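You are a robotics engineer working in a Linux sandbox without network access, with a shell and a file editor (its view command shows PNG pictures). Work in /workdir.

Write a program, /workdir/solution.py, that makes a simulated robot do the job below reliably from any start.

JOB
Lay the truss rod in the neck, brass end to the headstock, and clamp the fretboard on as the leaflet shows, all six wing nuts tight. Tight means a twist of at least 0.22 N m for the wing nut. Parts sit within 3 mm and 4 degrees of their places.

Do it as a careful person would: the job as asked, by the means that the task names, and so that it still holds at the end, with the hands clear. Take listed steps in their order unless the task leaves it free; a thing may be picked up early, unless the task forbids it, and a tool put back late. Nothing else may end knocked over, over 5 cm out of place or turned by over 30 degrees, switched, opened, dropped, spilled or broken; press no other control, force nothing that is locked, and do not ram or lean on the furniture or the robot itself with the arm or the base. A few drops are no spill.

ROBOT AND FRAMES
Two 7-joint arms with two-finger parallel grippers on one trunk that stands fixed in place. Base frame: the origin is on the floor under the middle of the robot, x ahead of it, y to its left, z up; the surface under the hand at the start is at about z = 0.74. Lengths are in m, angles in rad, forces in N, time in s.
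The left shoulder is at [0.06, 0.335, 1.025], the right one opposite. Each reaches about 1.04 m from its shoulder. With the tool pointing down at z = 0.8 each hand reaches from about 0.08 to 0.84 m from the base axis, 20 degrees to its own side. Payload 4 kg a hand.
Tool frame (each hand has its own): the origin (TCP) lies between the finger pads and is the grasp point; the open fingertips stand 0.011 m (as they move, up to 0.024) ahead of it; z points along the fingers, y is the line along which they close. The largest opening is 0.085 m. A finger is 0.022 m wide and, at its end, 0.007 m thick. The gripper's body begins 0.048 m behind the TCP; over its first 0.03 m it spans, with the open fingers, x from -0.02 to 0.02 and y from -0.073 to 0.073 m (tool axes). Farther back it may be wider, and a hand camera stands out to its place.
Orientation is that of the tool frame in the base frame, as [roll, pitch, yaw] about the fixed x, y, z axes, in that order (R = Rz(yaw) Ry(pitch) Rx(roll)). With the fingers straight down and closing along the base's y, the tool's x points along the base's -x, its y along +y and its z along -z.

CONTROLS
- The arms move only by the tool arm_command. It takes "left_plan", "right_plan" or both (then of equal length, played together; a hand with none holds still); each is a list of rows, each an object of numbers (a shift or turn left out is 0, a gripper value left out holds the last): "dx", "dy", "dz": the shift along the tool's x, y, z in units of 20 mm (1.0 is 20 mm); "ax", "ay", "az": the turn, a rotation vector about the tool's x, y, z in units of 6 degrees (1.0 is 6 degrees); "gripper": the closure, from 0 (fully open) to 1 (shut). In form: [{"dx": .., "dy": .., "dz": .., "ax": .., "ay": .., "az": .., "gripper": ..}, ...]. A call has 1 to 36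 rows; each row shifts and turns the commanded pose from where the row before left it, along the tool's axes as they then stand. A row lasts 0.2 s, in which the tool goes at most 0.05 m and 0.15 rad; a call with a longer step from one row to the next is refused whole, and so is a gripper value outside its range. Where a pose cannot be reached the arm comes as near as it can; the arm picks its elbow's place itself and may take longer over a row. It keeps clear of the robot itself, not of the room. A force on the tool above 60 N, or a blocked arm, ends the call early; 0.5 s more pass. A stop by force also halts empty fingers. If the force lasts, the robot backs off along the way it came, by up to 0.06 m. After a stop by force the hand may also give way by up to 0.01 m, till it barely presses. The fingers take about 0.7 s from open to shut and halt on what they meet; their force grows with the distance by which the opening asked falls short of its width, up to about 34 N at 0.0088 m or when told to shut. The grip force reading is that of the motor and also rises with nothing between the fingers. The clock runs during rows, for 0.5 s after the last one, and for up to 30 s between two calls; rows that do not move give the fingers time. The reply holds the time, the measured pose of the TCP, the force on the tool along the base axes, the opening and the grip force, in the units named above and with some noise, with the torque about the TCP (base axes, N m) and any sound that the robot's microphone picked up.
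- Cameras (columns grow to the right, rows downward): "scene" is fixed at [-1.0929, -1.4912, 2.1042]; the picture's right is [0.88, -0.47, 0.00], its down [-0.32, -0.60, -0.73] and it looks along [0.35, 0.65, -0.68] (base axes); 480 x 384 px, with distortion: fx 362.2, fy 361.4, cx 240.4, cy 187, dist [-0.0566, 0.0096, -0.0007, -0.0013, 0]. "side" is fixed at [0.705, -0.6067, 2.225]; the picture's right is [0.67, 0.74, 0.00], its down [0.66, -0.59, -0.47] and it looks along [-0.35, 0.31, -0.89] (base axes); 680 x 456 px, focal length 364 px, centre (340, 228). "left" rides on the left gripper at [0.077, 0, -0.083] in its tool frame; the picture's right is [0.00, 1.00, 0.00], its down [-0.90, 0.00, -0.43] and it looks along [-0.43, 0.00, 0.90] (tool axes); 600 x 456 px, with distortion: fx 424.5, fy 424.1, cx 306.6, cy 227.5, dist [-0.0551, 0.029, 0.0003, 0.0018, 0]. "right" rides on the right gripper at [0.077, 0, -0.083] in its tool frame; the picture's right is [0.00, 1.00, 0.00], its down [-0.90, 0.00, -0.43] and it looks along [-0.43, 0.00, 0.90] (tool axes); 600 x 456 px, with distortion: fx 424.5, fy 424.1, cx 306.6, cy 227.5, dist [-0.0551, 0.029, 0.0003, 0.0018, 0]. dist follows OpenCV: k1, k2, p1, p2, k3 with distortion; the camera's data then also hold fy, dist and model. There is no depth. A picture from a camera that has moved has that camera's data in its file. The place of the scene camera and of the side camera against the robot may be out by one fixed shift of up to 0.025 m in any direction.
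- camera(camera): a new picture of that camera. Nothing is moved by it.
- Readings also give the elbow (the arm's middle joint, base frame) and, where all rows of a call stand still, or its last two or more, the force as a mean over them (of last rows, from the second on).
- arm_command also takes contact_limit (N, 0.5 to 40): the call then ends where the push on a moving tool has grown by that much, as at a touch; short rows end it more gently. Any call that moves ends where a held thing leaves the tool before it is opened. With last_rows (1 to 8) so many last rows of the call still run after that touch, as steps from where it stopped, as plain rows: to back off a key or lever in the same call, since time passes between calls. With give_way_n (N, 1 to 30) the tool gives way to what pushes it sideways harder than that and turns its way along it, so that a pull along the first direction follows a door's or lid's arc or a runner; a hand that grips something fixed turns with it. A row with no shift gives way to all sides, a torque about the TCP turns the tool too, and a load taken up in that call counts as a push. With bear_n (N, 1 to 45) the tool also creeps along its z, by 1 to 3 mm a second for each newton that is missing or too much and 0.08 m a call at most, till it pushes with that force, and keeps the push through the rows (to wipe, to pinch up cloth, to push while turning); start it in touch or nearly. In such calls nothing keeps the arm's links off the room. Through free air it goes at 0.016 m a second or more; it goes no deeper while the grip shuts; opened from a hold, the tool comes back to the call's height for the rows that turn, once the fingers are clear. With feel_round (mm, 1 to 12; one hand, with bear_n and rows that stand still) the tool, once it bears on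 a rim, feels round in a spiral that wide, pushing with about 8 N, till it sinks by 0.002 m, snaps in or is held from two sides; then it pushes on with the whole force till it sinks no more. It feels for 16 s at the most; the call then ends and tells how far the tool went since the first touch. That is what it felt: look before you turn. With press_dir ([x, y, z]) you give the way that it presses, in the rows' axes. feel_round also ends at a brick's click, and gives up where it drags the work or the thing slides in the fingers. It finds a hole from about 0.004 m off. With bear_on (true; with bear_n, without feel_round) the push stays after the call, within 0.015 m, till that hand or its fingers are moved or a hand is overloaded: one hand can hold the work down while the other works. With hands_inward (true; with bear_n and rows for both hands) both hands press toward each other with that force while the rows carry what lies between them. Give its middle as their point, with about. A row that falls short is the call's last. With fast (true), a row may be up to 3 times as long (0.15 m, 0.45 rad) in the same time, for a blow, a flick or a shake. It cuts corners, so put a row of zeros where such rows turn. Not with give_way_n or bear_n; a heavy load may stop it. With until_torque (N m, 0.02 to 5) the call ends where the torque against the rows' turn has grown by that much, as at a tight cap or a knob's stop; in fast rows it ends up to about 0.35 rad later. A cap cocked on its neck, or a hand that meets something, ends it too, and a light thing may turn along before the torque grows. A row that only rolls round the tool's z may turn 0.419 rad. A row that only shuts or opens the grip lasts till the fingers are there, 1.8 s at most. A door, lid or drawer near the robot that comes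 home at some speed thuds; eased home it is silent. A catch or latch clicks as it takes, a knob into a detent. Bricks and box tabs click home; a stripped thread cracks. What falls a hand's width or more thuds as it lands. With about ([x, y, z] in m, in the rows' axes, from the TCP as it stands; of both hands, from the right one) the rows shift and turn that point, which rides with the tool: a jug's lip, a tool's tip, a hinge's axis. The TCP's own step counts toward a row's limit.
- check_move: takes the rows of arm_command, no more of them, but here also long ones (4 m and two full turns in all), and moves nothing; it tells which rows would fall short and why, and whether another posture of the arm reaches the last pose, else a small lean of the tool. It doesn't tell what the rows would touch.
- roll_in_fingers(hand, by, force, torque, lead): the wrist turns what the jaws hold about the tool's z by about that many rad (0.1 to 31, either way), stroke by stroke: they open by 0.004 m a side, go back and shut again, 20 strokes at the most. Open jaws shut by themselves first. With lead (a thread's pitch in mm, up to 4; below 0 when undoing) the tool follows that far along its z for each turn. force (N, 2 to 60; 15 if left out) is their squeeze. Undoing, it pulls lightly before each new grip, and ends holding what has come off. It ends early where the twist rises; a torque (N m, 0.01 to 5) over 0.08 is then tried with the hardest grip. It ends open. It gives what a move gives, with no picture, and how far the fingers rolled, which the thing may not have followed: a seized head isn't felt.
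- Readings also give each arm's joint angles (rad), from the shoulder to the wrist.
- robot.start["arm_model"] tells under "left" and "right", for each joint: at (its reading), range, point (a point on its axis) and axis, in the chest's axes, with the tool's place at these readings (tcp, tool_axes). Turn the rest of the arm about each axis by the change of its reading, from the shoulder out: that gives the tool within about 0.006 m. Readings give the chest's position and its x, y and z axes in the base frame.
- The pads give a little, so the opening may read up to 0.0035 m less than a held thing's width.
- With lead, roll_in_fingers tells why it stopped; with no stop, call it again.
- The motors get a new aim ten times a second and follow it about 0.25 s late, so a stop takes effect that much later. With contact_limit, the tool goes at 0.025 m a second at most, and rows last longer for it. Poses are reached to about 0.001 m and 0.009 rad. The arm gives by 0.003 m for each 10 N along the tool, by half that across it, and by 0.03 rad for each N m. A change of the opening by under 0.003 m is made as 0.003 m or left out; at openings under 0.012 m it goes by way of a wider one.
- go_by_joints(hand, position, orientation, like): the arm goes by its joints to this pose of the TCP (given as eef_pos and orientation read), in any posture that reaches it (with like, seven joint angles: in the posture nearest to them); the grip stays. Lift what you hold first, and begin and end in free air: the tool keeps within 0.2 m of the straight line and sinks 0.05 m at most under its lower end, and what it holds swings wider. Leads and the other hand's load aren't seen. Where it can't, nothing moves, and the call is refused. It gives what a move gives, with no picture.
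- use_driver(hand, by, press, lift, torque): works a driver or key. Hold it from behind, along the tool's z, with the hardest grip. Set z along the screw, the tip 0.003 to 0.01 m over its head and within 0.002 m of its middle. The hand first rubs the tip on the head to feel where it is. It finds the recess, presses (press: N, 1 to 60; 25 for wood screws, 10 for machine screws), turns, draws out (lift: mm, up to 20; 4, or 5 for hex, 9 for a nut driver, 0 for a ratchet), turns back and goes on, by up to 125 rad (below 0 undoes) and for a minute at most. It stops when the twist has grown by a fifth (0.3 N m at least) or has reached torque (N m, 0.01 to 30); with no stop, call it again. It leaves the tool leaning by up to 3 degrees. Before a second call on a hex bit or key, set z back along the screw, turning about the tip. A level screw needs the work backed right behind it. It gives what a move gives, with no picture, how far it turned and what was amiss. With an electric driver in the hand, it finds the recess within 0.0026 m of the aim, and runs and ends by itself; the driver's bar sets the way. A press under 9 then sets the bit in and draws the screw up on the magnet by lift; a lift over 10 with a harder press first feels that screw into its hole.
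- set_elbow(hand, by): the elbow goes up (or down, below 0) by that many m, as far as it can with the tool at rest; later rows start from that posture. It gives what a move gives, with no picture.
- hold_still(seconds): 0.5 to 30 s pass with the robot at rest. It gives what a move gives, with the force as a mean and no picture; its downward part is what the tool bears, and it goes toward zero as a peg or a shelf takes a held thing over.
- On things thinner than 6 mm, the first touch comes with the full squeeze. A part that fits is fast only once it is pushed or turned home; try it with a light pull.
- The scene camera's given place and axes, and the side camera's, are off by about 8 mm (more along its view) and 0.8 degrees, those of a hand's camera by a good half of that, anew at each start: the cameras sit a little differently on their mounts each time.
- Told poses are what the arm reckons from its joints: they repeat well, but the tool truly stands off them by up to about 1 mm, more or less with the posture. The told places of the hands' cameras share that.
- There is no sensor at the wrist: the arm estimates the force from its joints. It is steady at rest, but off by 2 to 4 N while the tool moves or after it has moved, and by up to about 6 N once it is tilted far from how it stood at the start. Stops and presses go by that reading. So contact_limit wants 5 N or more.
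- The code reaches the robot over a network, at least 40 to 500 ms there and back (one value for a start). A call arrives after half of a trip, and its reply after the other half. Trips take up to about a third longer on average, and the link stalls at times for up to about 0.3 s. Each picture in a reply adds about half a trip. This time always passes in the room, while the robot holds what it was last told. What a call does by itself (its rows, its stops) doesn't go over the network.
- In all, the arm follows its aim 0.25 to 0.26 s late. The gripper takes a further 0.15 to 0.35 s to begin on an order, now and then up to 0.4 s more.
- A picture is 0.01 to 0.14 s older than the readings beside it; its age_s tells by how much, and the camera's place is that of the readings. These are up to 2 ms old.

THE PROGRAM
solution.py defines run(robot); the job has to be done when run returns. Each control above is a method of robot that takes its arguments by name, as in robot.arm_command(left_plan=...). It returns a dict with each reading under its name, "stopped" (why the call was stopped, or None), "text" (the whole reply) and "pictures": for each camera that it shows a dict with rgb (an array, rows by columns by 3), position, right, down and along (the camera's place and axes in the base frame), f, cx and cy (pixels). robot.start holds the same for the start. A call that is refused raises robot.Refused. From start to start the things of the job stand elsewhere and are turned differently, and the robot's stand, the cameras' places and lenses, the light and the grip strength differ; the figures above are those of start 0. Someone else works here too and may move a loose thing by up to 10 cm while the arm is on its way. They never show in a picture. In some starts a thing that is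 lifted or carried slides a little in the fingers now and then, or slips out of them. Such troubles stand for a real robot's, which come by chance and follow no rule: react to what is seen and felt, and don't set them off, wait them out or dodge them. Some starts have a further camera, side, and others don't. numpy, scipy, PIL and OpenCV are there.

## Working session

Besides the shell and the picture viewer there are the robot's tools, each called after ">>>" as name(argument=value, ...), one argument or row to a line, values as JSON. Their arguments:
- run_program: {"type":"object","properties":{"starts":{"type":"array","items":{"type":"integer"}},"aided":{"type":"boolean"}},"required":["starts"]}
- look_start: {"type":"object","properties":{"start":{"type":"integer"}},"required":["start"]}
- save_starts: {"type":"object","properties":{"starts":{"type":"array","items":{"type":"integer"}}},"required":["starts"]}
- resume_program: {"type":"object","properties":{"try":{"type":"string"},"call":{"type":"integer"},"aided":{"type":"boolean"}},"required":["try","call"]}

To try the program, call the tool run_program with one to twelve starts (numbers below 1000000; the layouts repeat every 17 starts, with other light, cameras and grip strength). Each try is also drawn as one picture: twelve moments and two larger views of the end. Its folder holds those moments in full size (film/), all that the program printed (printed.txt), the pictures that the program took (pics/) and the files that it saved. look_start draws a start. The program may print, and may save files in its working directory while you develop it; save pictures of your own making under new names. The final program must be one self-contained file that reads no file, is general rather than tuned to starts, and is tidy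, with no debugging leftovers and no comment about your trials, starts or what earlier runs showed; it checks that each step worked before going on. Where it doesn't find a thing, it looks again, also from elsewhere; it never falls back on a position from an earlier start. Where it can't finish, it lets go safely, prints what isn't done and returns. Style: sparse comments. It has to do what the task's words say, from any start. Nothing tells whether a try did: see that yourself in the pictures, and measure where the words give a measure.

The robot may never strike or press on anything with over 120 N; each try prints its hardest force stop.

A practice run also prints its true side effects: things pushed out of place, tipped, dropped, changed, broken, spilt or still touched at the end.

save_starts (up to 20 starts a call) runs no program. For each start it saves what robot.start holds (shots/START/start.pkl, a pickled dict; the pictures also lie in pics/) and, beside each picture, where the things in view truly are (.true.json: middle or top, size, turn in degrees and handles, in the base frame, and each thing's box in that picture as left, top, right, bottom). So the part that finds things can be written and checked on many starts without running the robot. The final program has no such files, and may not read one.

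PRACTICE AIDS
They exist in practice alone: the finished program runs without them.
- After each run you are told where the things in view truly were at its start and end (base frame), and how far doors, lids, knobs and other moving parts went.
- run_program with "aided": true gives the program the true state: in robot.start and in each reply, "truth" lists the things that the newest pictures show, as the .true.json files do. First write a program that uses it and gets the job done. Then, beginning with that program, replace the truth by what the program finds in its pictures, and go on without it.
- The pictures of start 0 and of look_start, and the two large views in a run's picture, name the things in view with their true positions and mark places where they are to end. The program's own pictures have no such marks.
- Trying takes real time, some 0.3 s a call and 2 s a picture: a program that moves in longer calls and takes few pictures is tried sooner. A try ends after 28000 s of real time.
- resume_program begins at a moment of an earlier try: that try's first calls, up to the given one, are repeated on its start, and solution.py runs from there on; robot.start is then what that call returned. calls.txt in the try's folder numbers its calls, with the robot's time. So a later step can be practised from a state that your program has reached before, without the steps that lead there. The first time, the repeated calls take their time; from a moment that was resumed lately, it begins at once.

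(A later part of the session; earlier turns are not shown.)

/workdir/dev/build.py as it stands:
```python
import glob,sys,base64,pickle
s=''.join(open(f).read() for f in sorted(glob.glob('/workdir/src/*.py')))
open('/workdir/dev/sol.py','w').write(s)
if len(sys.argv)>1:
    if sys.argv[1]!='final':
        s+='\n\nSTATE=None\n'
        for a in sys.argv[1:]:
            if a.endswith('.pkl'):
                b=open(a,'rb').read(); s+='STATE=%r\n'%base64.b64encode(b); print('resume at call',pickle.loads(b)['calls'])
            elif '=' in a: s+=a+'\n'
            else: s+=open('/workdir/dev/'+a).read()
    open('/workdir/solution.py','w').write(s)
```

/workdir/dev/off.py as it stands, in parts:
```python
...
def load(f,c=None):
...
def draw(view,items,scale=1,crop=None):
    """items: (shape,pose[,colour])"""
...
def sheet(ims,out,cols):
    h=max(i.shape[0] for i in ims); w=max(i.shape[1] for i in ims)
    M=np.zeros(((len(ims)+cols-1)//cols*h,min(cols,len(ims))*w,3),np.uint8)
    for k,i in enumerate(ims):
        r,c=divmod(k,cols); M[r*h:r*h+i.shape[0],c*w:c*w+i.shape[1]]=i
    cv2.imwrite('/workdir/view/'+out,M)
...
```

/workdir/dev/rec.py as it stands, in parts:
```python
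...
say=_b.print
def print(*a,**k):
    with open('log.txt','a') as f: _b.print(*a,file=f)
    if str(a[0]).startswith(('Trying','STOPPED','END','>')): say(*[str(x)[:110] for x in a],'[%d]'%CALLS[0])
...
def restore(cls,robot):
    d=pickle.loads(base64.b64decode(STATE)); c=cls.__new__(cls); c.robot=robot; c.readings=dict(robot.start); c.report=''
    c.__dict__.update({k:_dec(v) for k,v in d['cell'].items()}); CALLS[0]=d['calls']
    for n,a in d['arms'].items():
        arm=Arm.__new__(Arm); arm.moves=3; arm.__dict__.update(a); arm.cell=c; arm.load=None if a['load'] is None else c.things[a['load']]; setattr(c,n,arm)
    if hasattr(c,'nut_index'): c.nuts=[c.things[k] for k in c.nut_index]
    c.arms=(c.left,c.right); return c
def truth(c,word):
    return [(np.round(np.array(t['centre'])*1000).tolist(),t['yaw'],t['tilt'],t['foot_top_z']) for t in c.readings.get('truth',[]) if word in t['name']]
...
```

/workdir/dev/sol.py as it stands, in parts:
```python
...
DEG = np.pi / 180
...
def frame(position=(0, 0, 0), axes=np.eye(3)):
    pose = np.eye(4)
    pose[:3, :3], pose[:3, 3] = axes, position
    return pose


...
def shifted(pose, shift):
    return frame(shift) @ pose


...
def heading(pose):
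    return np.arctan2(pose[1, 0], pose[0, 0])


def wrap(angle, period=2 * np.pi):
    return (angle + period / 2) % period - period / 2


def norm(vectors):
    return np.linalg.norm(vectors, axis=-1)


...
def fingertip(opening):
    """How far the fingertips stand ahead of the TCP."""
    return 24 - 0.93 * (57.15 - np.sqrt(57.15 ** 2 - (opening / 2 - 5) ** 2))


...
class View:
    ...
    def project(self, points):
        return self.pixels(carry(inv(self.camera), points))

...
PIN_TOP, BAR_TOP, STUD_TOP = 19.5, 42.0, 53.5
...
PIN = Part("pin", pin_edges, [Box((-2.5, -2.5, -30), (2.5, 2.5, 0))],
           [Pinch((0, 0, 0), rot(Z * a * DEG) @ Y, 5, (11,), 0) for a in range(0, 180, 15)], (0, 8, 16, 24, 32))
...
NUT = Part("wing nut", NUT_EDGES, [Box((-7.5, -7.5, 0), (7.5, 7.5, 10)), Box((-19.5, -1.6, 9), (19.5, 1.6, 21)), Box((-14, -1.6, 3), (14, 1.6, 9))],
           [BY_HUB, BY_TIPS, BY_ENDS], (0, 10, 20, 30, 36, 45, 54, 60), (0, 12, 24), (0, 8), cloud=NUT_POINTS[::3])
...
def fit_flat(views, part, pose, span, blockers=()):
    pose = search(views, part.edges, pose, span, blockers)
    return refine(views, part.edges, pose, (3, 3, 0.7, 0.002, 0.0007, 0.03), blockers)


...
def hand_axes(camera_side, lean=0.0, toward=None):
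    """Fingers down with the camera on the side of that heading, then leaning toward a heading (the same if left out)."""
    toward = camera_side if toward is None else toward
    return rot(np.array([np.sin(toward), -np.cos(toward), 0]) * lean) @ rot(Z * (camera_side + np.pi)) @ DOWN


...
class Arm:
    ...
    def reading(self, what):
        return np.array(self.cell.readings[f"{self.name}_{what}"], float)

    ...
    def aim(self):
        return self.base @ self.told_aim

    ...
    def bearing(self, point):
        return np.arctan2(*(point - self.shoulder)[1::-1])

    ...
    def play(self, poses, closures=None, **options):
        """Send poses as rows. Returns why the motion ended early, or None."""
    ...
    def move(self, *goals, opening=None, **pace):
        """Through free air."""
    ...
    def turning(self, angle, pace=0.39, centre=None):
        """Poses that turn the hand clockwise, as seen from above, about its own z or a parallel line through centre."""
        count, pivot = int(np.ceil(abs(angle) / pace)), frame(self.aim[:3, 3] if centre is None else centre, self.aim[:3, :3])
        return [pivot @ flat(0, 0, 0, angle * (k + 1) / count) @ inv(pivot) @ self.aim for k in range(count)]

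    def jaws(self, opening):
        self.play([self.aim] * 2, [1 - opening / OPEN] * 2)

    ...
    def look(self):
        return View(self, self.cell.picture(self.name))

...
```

```bash
cd /workdir && ls runs/029_start2/v00[6-9]* runs/029_start1/v00[6-9]* | tr '\n' ' '; cat > dev/t25.py <<'E'
import os; os.chdir('/workdir')
from off import *
ims=[]
for run,n in (('029_start2',67),('029_start1',71),('029_start1',83),('029_start1',98),('029_start6',68),('029_start6',83)):
    c,vs,d=load(f'runs/{run}/v{n:04d}.pkl'); pins=[p for k,p,f in d['things'] if k=='pin' and not f]
    p=min(pins,key=lambda p:norm(vs[0].project(p[None,:3,3])[0]-(300,228)))
    pose,share=fit_flat(vs,PIN,p,(6,6,2*DEG)); print(run,n,p[:3,3],pose[:3,3],share)
    ims.append(draw(vs[0],[(PIN.edges,pose)],4,(p[:3,3],45)))
sheet(ims,'a.png',3)
E
python3 dev/t25.py
```

```text
runs/029_start1/v0067.pkl runs/029_start1/v0071.pkl runs/029_start1/v0074.pkl runs/029_start1/v0076.pkl runs/029_start1/v0079.pkl runs/029_start1/v0081.pkl runs/029_start1/v0083.pkl runs/029_start1/v0085.pkl runs/029_start1/v0095.pkl runs/029_start1/v0098.pkl runs/029_start2/v0064.pkl runs/029_start2/v0068.pkl runs/029_start2/v0071.pkl runs/029_start2/v0073.pkl runs/029_start2/v0076.pkl runs/029_start2/v0078.pkl runs/029_start2/v0080.pkl runs/029_start2/v0083.pkl runs/029_start2/v0085.pkl runs/029_start2/v0088.pkl runs/029_start2/v0090.pkl runs/029_start2/v0092.pkl runs/029_start2/v0095.pkl runs/029_start2/v0097.pkl Traceback (most recent call last):
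  File "/workdir/dev/t25.py", line 5, in <module>
    c,vs,d=load(f'runs/{run}/v{n:04d}.pkl'); pins=[p for k,p,f in d['things'] if k=='pin' and not f]
           ~~~~^^^^^^^^^^^^^^^^^^^^^^^^^^^^
  File "/workdir/dev/off.py", line 8, in load
    d=pickle.load(open(f,'rb'))
                  ~~~~^^^^^^^^
FileNotFoundError: [Errno 2] No such file or directory: 'runs/029_start2/v0067.pkl'
```

View /workdir/view/a.png

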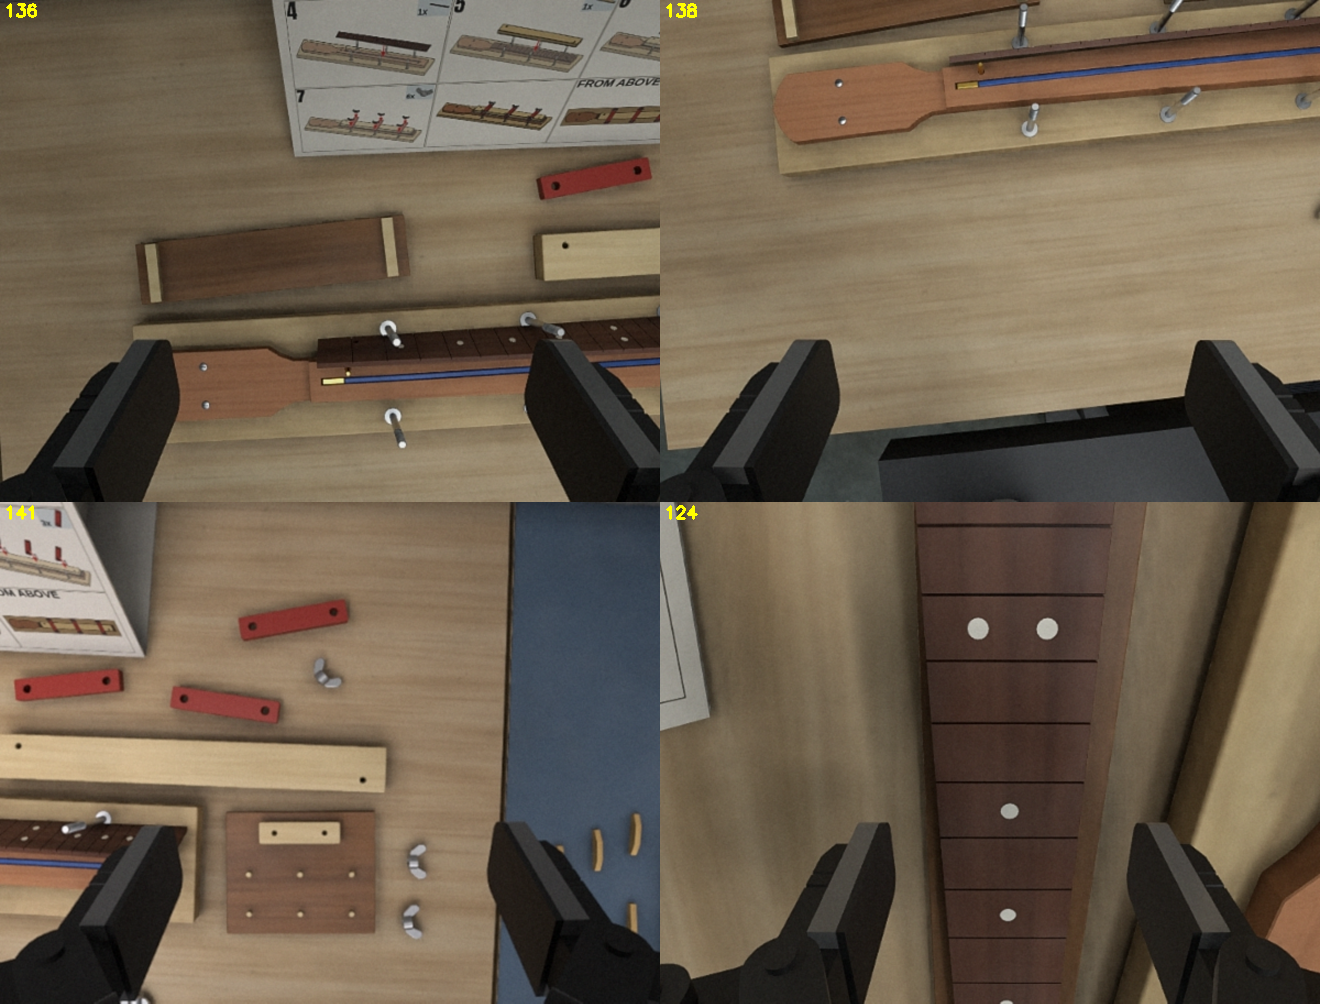

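```bash
cd /workdir && sed -i "s/('029_start2',67)/('029_start2',68)/" dev/t25.py && python3 dev/t25.py
```

```text
029_start2 68 [ 599.64 -292.07  780.36] [ 599.52 -291.29  780.43] 0.3815789473684211
029_start1 71 [ 581.76 -224.55  780.8 ] [ 579.7  -223.56  780.88] 0.39473684210526316
029_start1 83 [ 586.33 -280.48  781.06] [ 583.85 -279.71  781.13] 0.4473684210526316
029_start1 98 [ 582.06 -224.64  781.06] [ 579.56 -223.67  781.13] 0.39473684210526316
029_start6 68 [ 597.32 -235.34  780.24] [ 595.62 -235.16  780.3 ] 0.40789473684210525
029_start6 83 [ 599.76 -291.28  780.24] [ 598.13 -291.1   780.32] 0.40789473684210525
```

View /workdir/view/a.png

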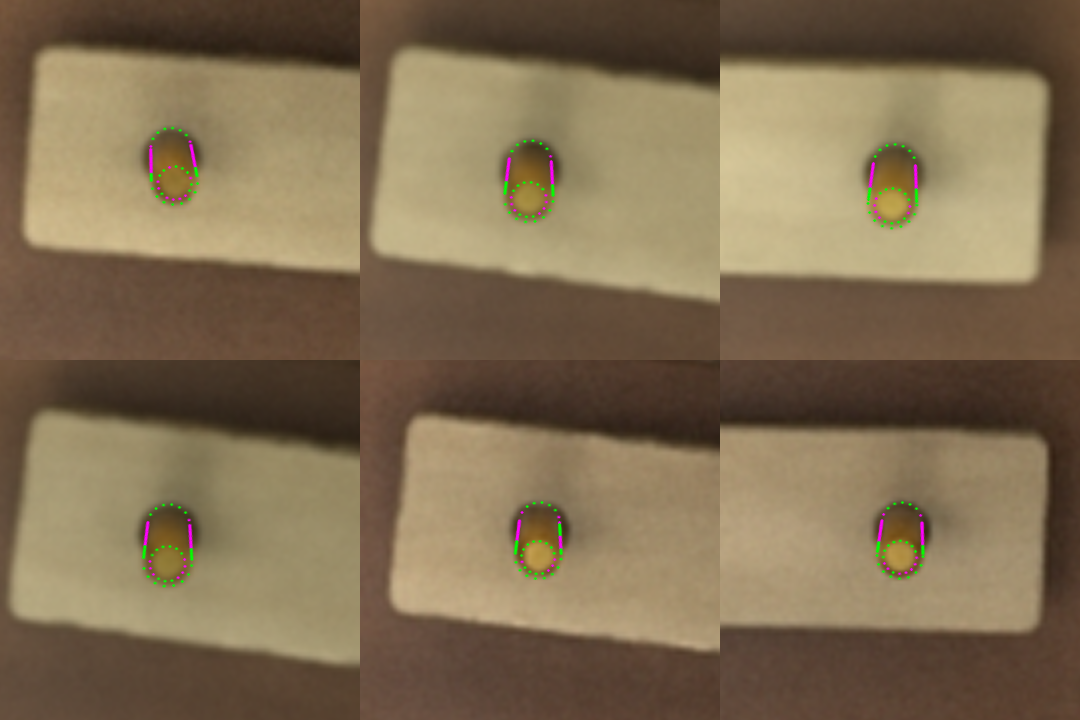

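```bash
cd /workdir && grep -h -A1 "take wing\|felt\|stopped: .*force" runs/029_start4/printed.txt | grep -v "^--\|stroke" | cut -c1-160 | head -50; grep -c felt runs/029_start*/printed.txt; ls runs/029_start0/v03[01]* runs/029_start3/v02[67]* | tr '\n' ' '
```

```text
  [258] take wing nut [ 528.3  -224.57  757.1 ] yaw 2.9 tilt 90.0 right: width 39 open 51 lean 45 twist -1.2 stretch 500 cost 3.0 -> goal lean 45 twist 1.1
     got width 38.1
  [274] take wing nut [398.06  75.2  739.9 ] yaw 19.3 tilt 0.0 right: width 17 open 29 lean 0 twist 2.6 stretch 534 cost 0.9 -> goal lean 0 twist -0.0
     got width 16.8
  [327] take wing nut [ 749.79 -187.23  748.08] yaw -124.6 tilt 90.0 right: width 18 open 30 lean 10 twist 0.8 stretch 675 cost 1.0 -> goal lean 11 twist 0.0
     got width 18.3
  [342] take wing nut [389.79   6.51 748.2 ] yaw 42.6 tilt 90.0 left: width 39 open 57 lean 30 twist 0.2 stretch 638 cost 3.6 -> goal lean 60 twist 1.2
   [346] stopped: stopped in row 2 (left hand): the held thing left the tool; the commanded pose is now the measured one
  [361] take wing nut [ 787.63 -150.85  748.13] yaw 107.2 tilt 90.0 right: width 39 open 57 lean 30 twist 0.3 stretch 611 cost 3.1 -> goal lean 30 twist -1.9
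Trying again: the jaws closed to 16 mm on the wing nut.
  [394] take wing nut [ 408.09 -240.99  748.16] yaw -75.8 tilt 90.0 left: width 39 open 51 lean 36 twist 1.6 stretch 644 cost 2.4 -> goal lean 54 twist 0.9
     got width 38.7
  [410] take wing nut [ 377.42 -175.87  739.9 ] yaw 0.7 tilt 0.0 right: width 17 open 29 lean 0 twist -0.5 stretch 359 cost 0.7 -> goal lean 0 twist 0.0
     got width 16.8
  [463] take wing nut [380.83   9.94 739.91] yaw -130.2 tilt 0.0 left: width 17 open 29 lean 0 twist 1.5 stretch 459 cost 0.6 -> goal lean 0 twist 0.1
     got width 16.8
  [517] take wing nut [ 787.83 -154.42  739.75] yaw -131.6 tilt 0.0 right: width 17 open 29 lean 20 twist 0.7 stretch 662 cost 1.3 -> goal lean 20 twist -1.0
     got width 16.8
  [532] take wing nut [397.61   0.73 740.01] yaw 2.2 tilt 0.0 left: width 17 open 29 lean 0 twist -0.8 stretch 478 cost 0.6 -> goal lean 0 twist 0.1
     got width 16.8
  [585] take wing nut [ 463.82 -406.07  748.13] yaw -1.0 tilt 90.0 right: width 39 open 51 lean 36 twist -1.0 stretch 486 cost 2.4 -> goal lean 54 twist 1.9
     got width 38.7
  [600] take wing nut [396.67   0.97 739.93] yaw 30.3 tilt 0.0 left: width 17 open 29 lean 0 twist -1.3 stretch 477 cost 0.6 -> goal lean 0 twist -0.2
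     got width 16.8
  [653] take wing nut [ 607.68 -445.47  748.34] yaw 88.4 tilt 90.0 right: width 39 open 51 lean 54 twist 0.3 stretch 300 cost 2.6 -> goal lean 36 twist 0.6
     got width 38.7
  [667] take wing nut [396.32  -0.66 739.83] yaw 1.7 tilt 0.0 left: width 17 open 29 lean 0 twist -0.8 stretch 478 cost 0.6 -> goal lean 0 twist -0.1
     got width 16.8
runs/029_start0/printed.txt:0
runs/029_start1/printed.txt:0
runs/029_start2/printed.txt:0
runs/029_start3/printed.txt:0
runs/029_start4/printed.txt:0
runs/029_start6/printed.txt:0
runs/029_start0/v0303.pkl runs/029_start0/v0305.pkl runs/029_start0/v0307.pkl runs/029_start0/v0314.pkl runs/029_start0/v0316.pkl runs/029_start0/v0319.pkl runs/029_start3/v0263.pkl runs/029_start3/v0265.pkl runs/029_start3/v0268.pkl runs/029_start3/v0274.pkl runs/029_start3/v0276.pkl runs/029_start3/v0279.pkl 
```

```bash
cd /workdir && cat > dev/t26.py <<'E'
import os; os.chdir('/workdir')
from off import *
ims=[]
for run,n in (('029_start0',303),('029_start0',305),('029_start0',307),('029_start3',263),('029_start3',265),('029_start3',268)):
    c,vs,d=load(f'runs/{run}/v{n:04d}.pkl'); 
    _,_,d2=load(f'runs/{run}/v{307 if n>300 else 268:04d}.pkl')
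    nuts=[p for k,p,f in d2['things'] if k=='wing nut' and not f and abs(p[2,3]-757)<3 and abs(p[2,2])<.5]
    p=nuts[0]; print(p)
    ims.append(draw(vs[0],[(NUT.edges,p)],2.2,(p[:3,3],95)))
sheet(ims,'a.png',3)
E
python3 dev/t26.py; sed -n 306,312p runs/029_start0/calls.txt
```

```text
[[  -0.74    0.26   -0.62  552.26]
 [   0.59   -0.21   -0.78 -185.52]
 [  -0.33   -0.94   -0.    757.1 ]
 [   0.      0.      0.      1.  ]]
[[  -0.74    0.26   -0.62  552.26]
 [   0.59   -0.21   -0.78 -185.52]
 [  -0.33   -0.94   -0.    757.1 ]
 [   0.      0.      0.      1.  ]]
[[  -0.74    0.26   -0.62  552.26]
 [   0.59   -0.21   -0.78 -185.52]
 [  -0.33   -0.94   -0.    757.1 ]
 [   0.      0.      0.      1.  ]]
[[  -0.06    0.02   -1.    511.1 ]
 [   0.92   -0.4    -0.06 -236.25]
 [  -0.4    -0.92    0.    757.68]
 [   0.      0.      0.      1.  ]]
[[  -0.06    0.02   -1.    511.1 ]
 [   0.92   -0.4    -0.06 -236.25]
 [  -0.4    -0.92    0.    757.68]
 [   0.      0.      0.      1.  ]]
[[  -0.06    0.02   -1.    511.1 ]
 [   0.92   -0.4    -0.06 -236.25]
 [  -0.4    -0.92    0.    757.68]
 [   0.      0.      0.      1.  ]]
306 790.8 s arm_command
307 791.1 s camera
308 794.4 s arm_command
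309 797.0 s arm_command
310 798.9 s arm_command
311 800.1 s arm_command
312 804.9 s arm_command
```

View /workdir/view/a.png

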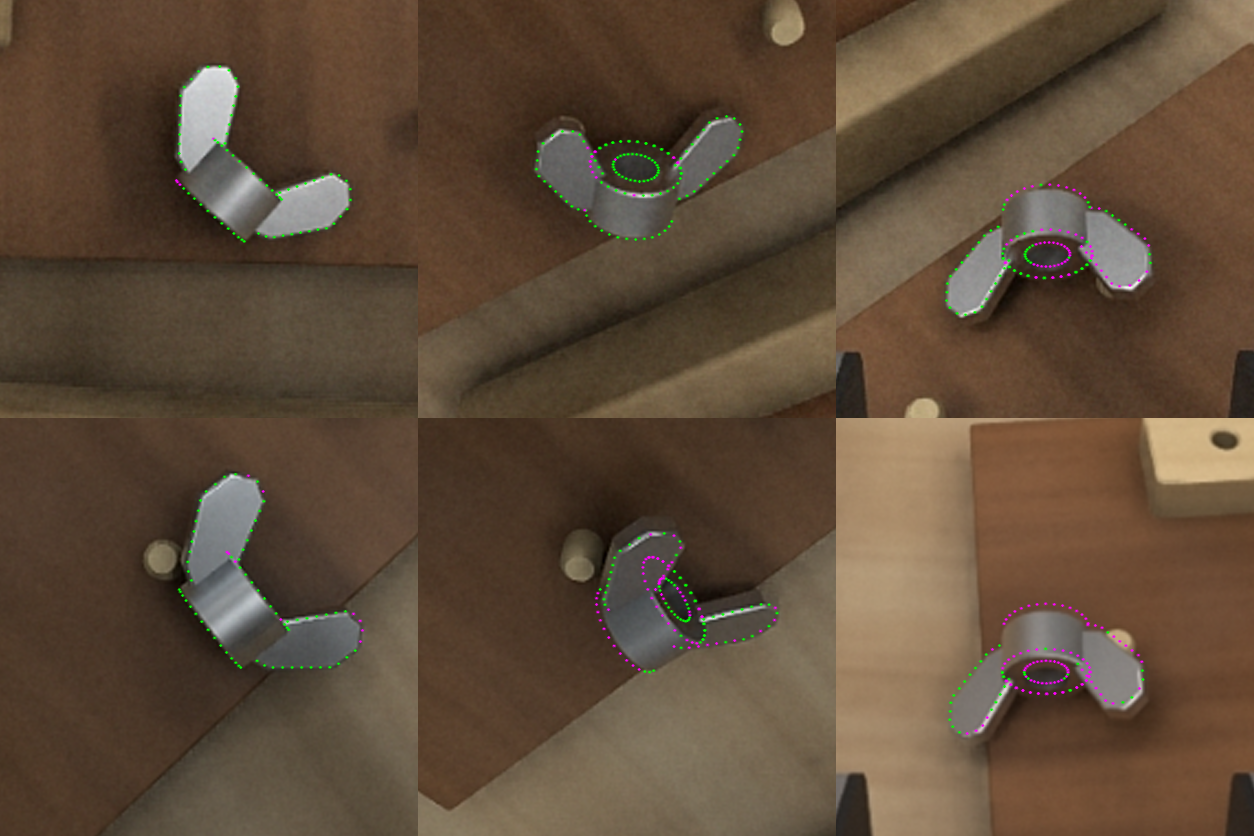

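```bash
cd /workdir && cat > dev/m10.py <<'E'
def run(robot):
    c=restore(Job,robot); a=c.right
    nuts=[t for t in c.things if t.part is NUT and t.fitted]
    for t in c.things: t.vague=False
    nut=nuts[1]; p=nut.pose[:3,3].copy(); p[2]=c.jig[2,3]+BAR_TOP
    tool=frame(p+Z*(2.5+fingertip(17)),a.aim[:3,:3]); a.move(shifted(a.aim,Z*25)); a.move(frame(tool[:3,3]+Z*25,hand_axes(heading(a.aim)+np.pi+np.pi/2)))
    a.look(); tr=[t for t in truth(c,'wing nut') if t[0][2]>800]; a.look(); tr=[t for t in truth(c,'wing nut') if t[0][2]>800]; say(tr,p)
    yaw=min(tr,key=lambda t:abs(t[0][0]-p[0]))[1]*DEG; b=a.bearing(p)
    tool=frame(tool[:3,3],hand_axes(b+1.0+wrap(yaw-b-1.0,np.pi))); a.move(shifted(tool,Z*25)); a.move(tool,step=8)
    say('rest',a.torque); a.jaws(0)
    for k in range(14):
        r=a.play(a.turning(0.2,0.2)+a.turning(0.2,0.2)); a.look(); a.look()
        say(k,'hand %.0f'%(heading(a.tool)/DEG),'w %.1f T %.2f'%(a.opening,a.torque),'grip',a.reading('grip_force'),[(t[1],t[3][0]) for t in truth(c,'wing nut') if t[0][2]>800 and abs(t[0][0]-p[0])<9],r)
        if r or a.opening>33 or a.torque>2.2: break
    a.jaws(50); a.move(shifted(a.aim,Z*25))
E
python3 dev/build.py rec.py runs/027_start5/ck_snug.pkl m10.py
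```

```text
resume at call 342
```

>>> resume_program(
  try="runs/027_start5",
  call=342,
  aided=true,
)

```text
start 5: the program crashed; ended at 985 s after 51 calls; force stops 0; side effects: none; picture: runs/031_start5/film.png
truly, at the start (base frame, m): blue truss rod middle [0.772, 0.327, 0.745], turned -90.0 degrees; slotted rosewood fretboard middle [0.685, 0.388, 0.76], turned -90.0 degrees; long maple caul middle [0.684, -0.15, 0.752], turned -90.0 degrees; brass locating pin middle [0.591, -0.225, 0.766], turned -89.0 degrees; brass locating pin middle [0.592, -0.281, 0.766], turned -89.0 degrees; red clamp bar middle [0.741, 0.006, 0.746], turned -3.0 degrees; red clamp bar middle [0.813, -0.14, 0.746], turned 91.0 degrees; red clamp bar middle [0.888, -0.305, 0.746], turned 143.0 degrees; wing nut middle [0.396, -0.246, 0.748], turned -1.0 degrees; wing nut middle [0.387, -0.072, 0.748], turned 78.0 degrees; wing nut middle [0.337, -0.133, 0.748], turned -15.0 degrees; wing nut middle [0.764, -0.22, 0.748], turned -138.0 degrees; wing nut middle [0.569, -0.417, 0.748], turned -123.0 degrees; wing nut middle [0.75, -0.298, 0.748], turned -122.0 degrees; neck clamping jig middle [0.557, 0.19, 0.79], turned -90.0 degrees; wing nut board middle [0.544, -0.254, 0.75], turned -89.0 degrees
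truly, at the end (base frame, m): slotted rosewood fretboard middle [0.554, 0.105, 0.791], turned -90.0 degrees; long maple caul middle [0.554, 0.105, 0.806], turned -90.0 degrees; brass locating pin middle [0.541, -0.09, 0.792], turned -54.0 degrees; red clamp bar middle [0.555, 0.105, 0.824], turned 90.0 degrees; red clamp bar middle [0.556, 0.255, 0.824], turned 90.0 degrees; red clamp bar middle [0.554, -0.045, 0.824], turned 90.0 degrees; wing nut middle [0.6, -0.045, 0.841], turned 116.0 degrees; wing nut middle [0.506, -0.045, 0.84], turned 36.0 degrees; wing nut middle [0.337, -0.133, 0.748], turned -15.0 degrees; wing nut board middle [0.544, -0.254, 0.75], turned -89.0 degrees; neck clamping jig middle [0.555, 0.19, 0.79], turned -90.0 degrees; leaflet middle [0.891, 0.105, 0.873], turned -90.0 degrees
[([604.0, -45.0, 841.0], 117.0, 0, [0.83, 0.851]), ([510.0, -45.0, 840.0], 121.0, 0, [0.83, 0.851])] [509.97 -44.94 828.69]
rest 0.12
0 hand 110 w 16.8 T -0.22 grip 19.9 [(121.0, 0.83)] None
1 hand 98 w 15.6 T -0.07 grip 19.8 [(121.0, 0.83)] None
2 hand 87 w 16.4 T 0.03 grip 20.1 [(116.0, 0.83)] None
3 hand 76 w 16.8 T 0.21 grip 19.9 [(106.0, 0.83)] None
4 hand 65 w 17.2 T 0.43 grip 20.0 [(95.0, 0.83)] None
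5 hand 54 w 17.5 T 0.65 grip 20.2 [(85.0, 0.83)] None
6 hand 43 w 19.5 T 0.60 grip 19.8 [(77.0, 0.83)] None
7 hand 31 w 21.5 T 0.79 grip 19.3 [(69.0, 0.83)] None
8 hand 20 w 23.8 T 0.88 grip 19.7 [(62.0, 0.83)] None
9 hand 9 w 26.1 T 1.04 grip 20.0 [(54.0, 0.83)] None
10 hand -2 w 28.1 T 1.44 grip 19.6 [(45.0, 0.83)] None
11 hand -16 w 29.6 T 0.49 grip 19.8 [(36.0, 0.83)] None
12 hand -28 w 31.6 T 0.41 grip 20.2 [(36.0, 0.83)] None
13 hand -39 w 32.8 T 0.28 grip 20.2 [(36.0, 0.83)] None
Traceback (most recent call last):
  File "solution.py", line 1687, in run
    a.jaws(50); a.move(shifted(a.aim,Z*25))
                ~~~~~~^^^^^^^^^^^^^^^^^^^^^
  File "solution.py", line 934, in move
    raise Trouble(f"the {self.name} hand was stopped on its way: {stopped}")
<run_path>.Trouble: the right hand was stopped on its way: the arm fell short
```

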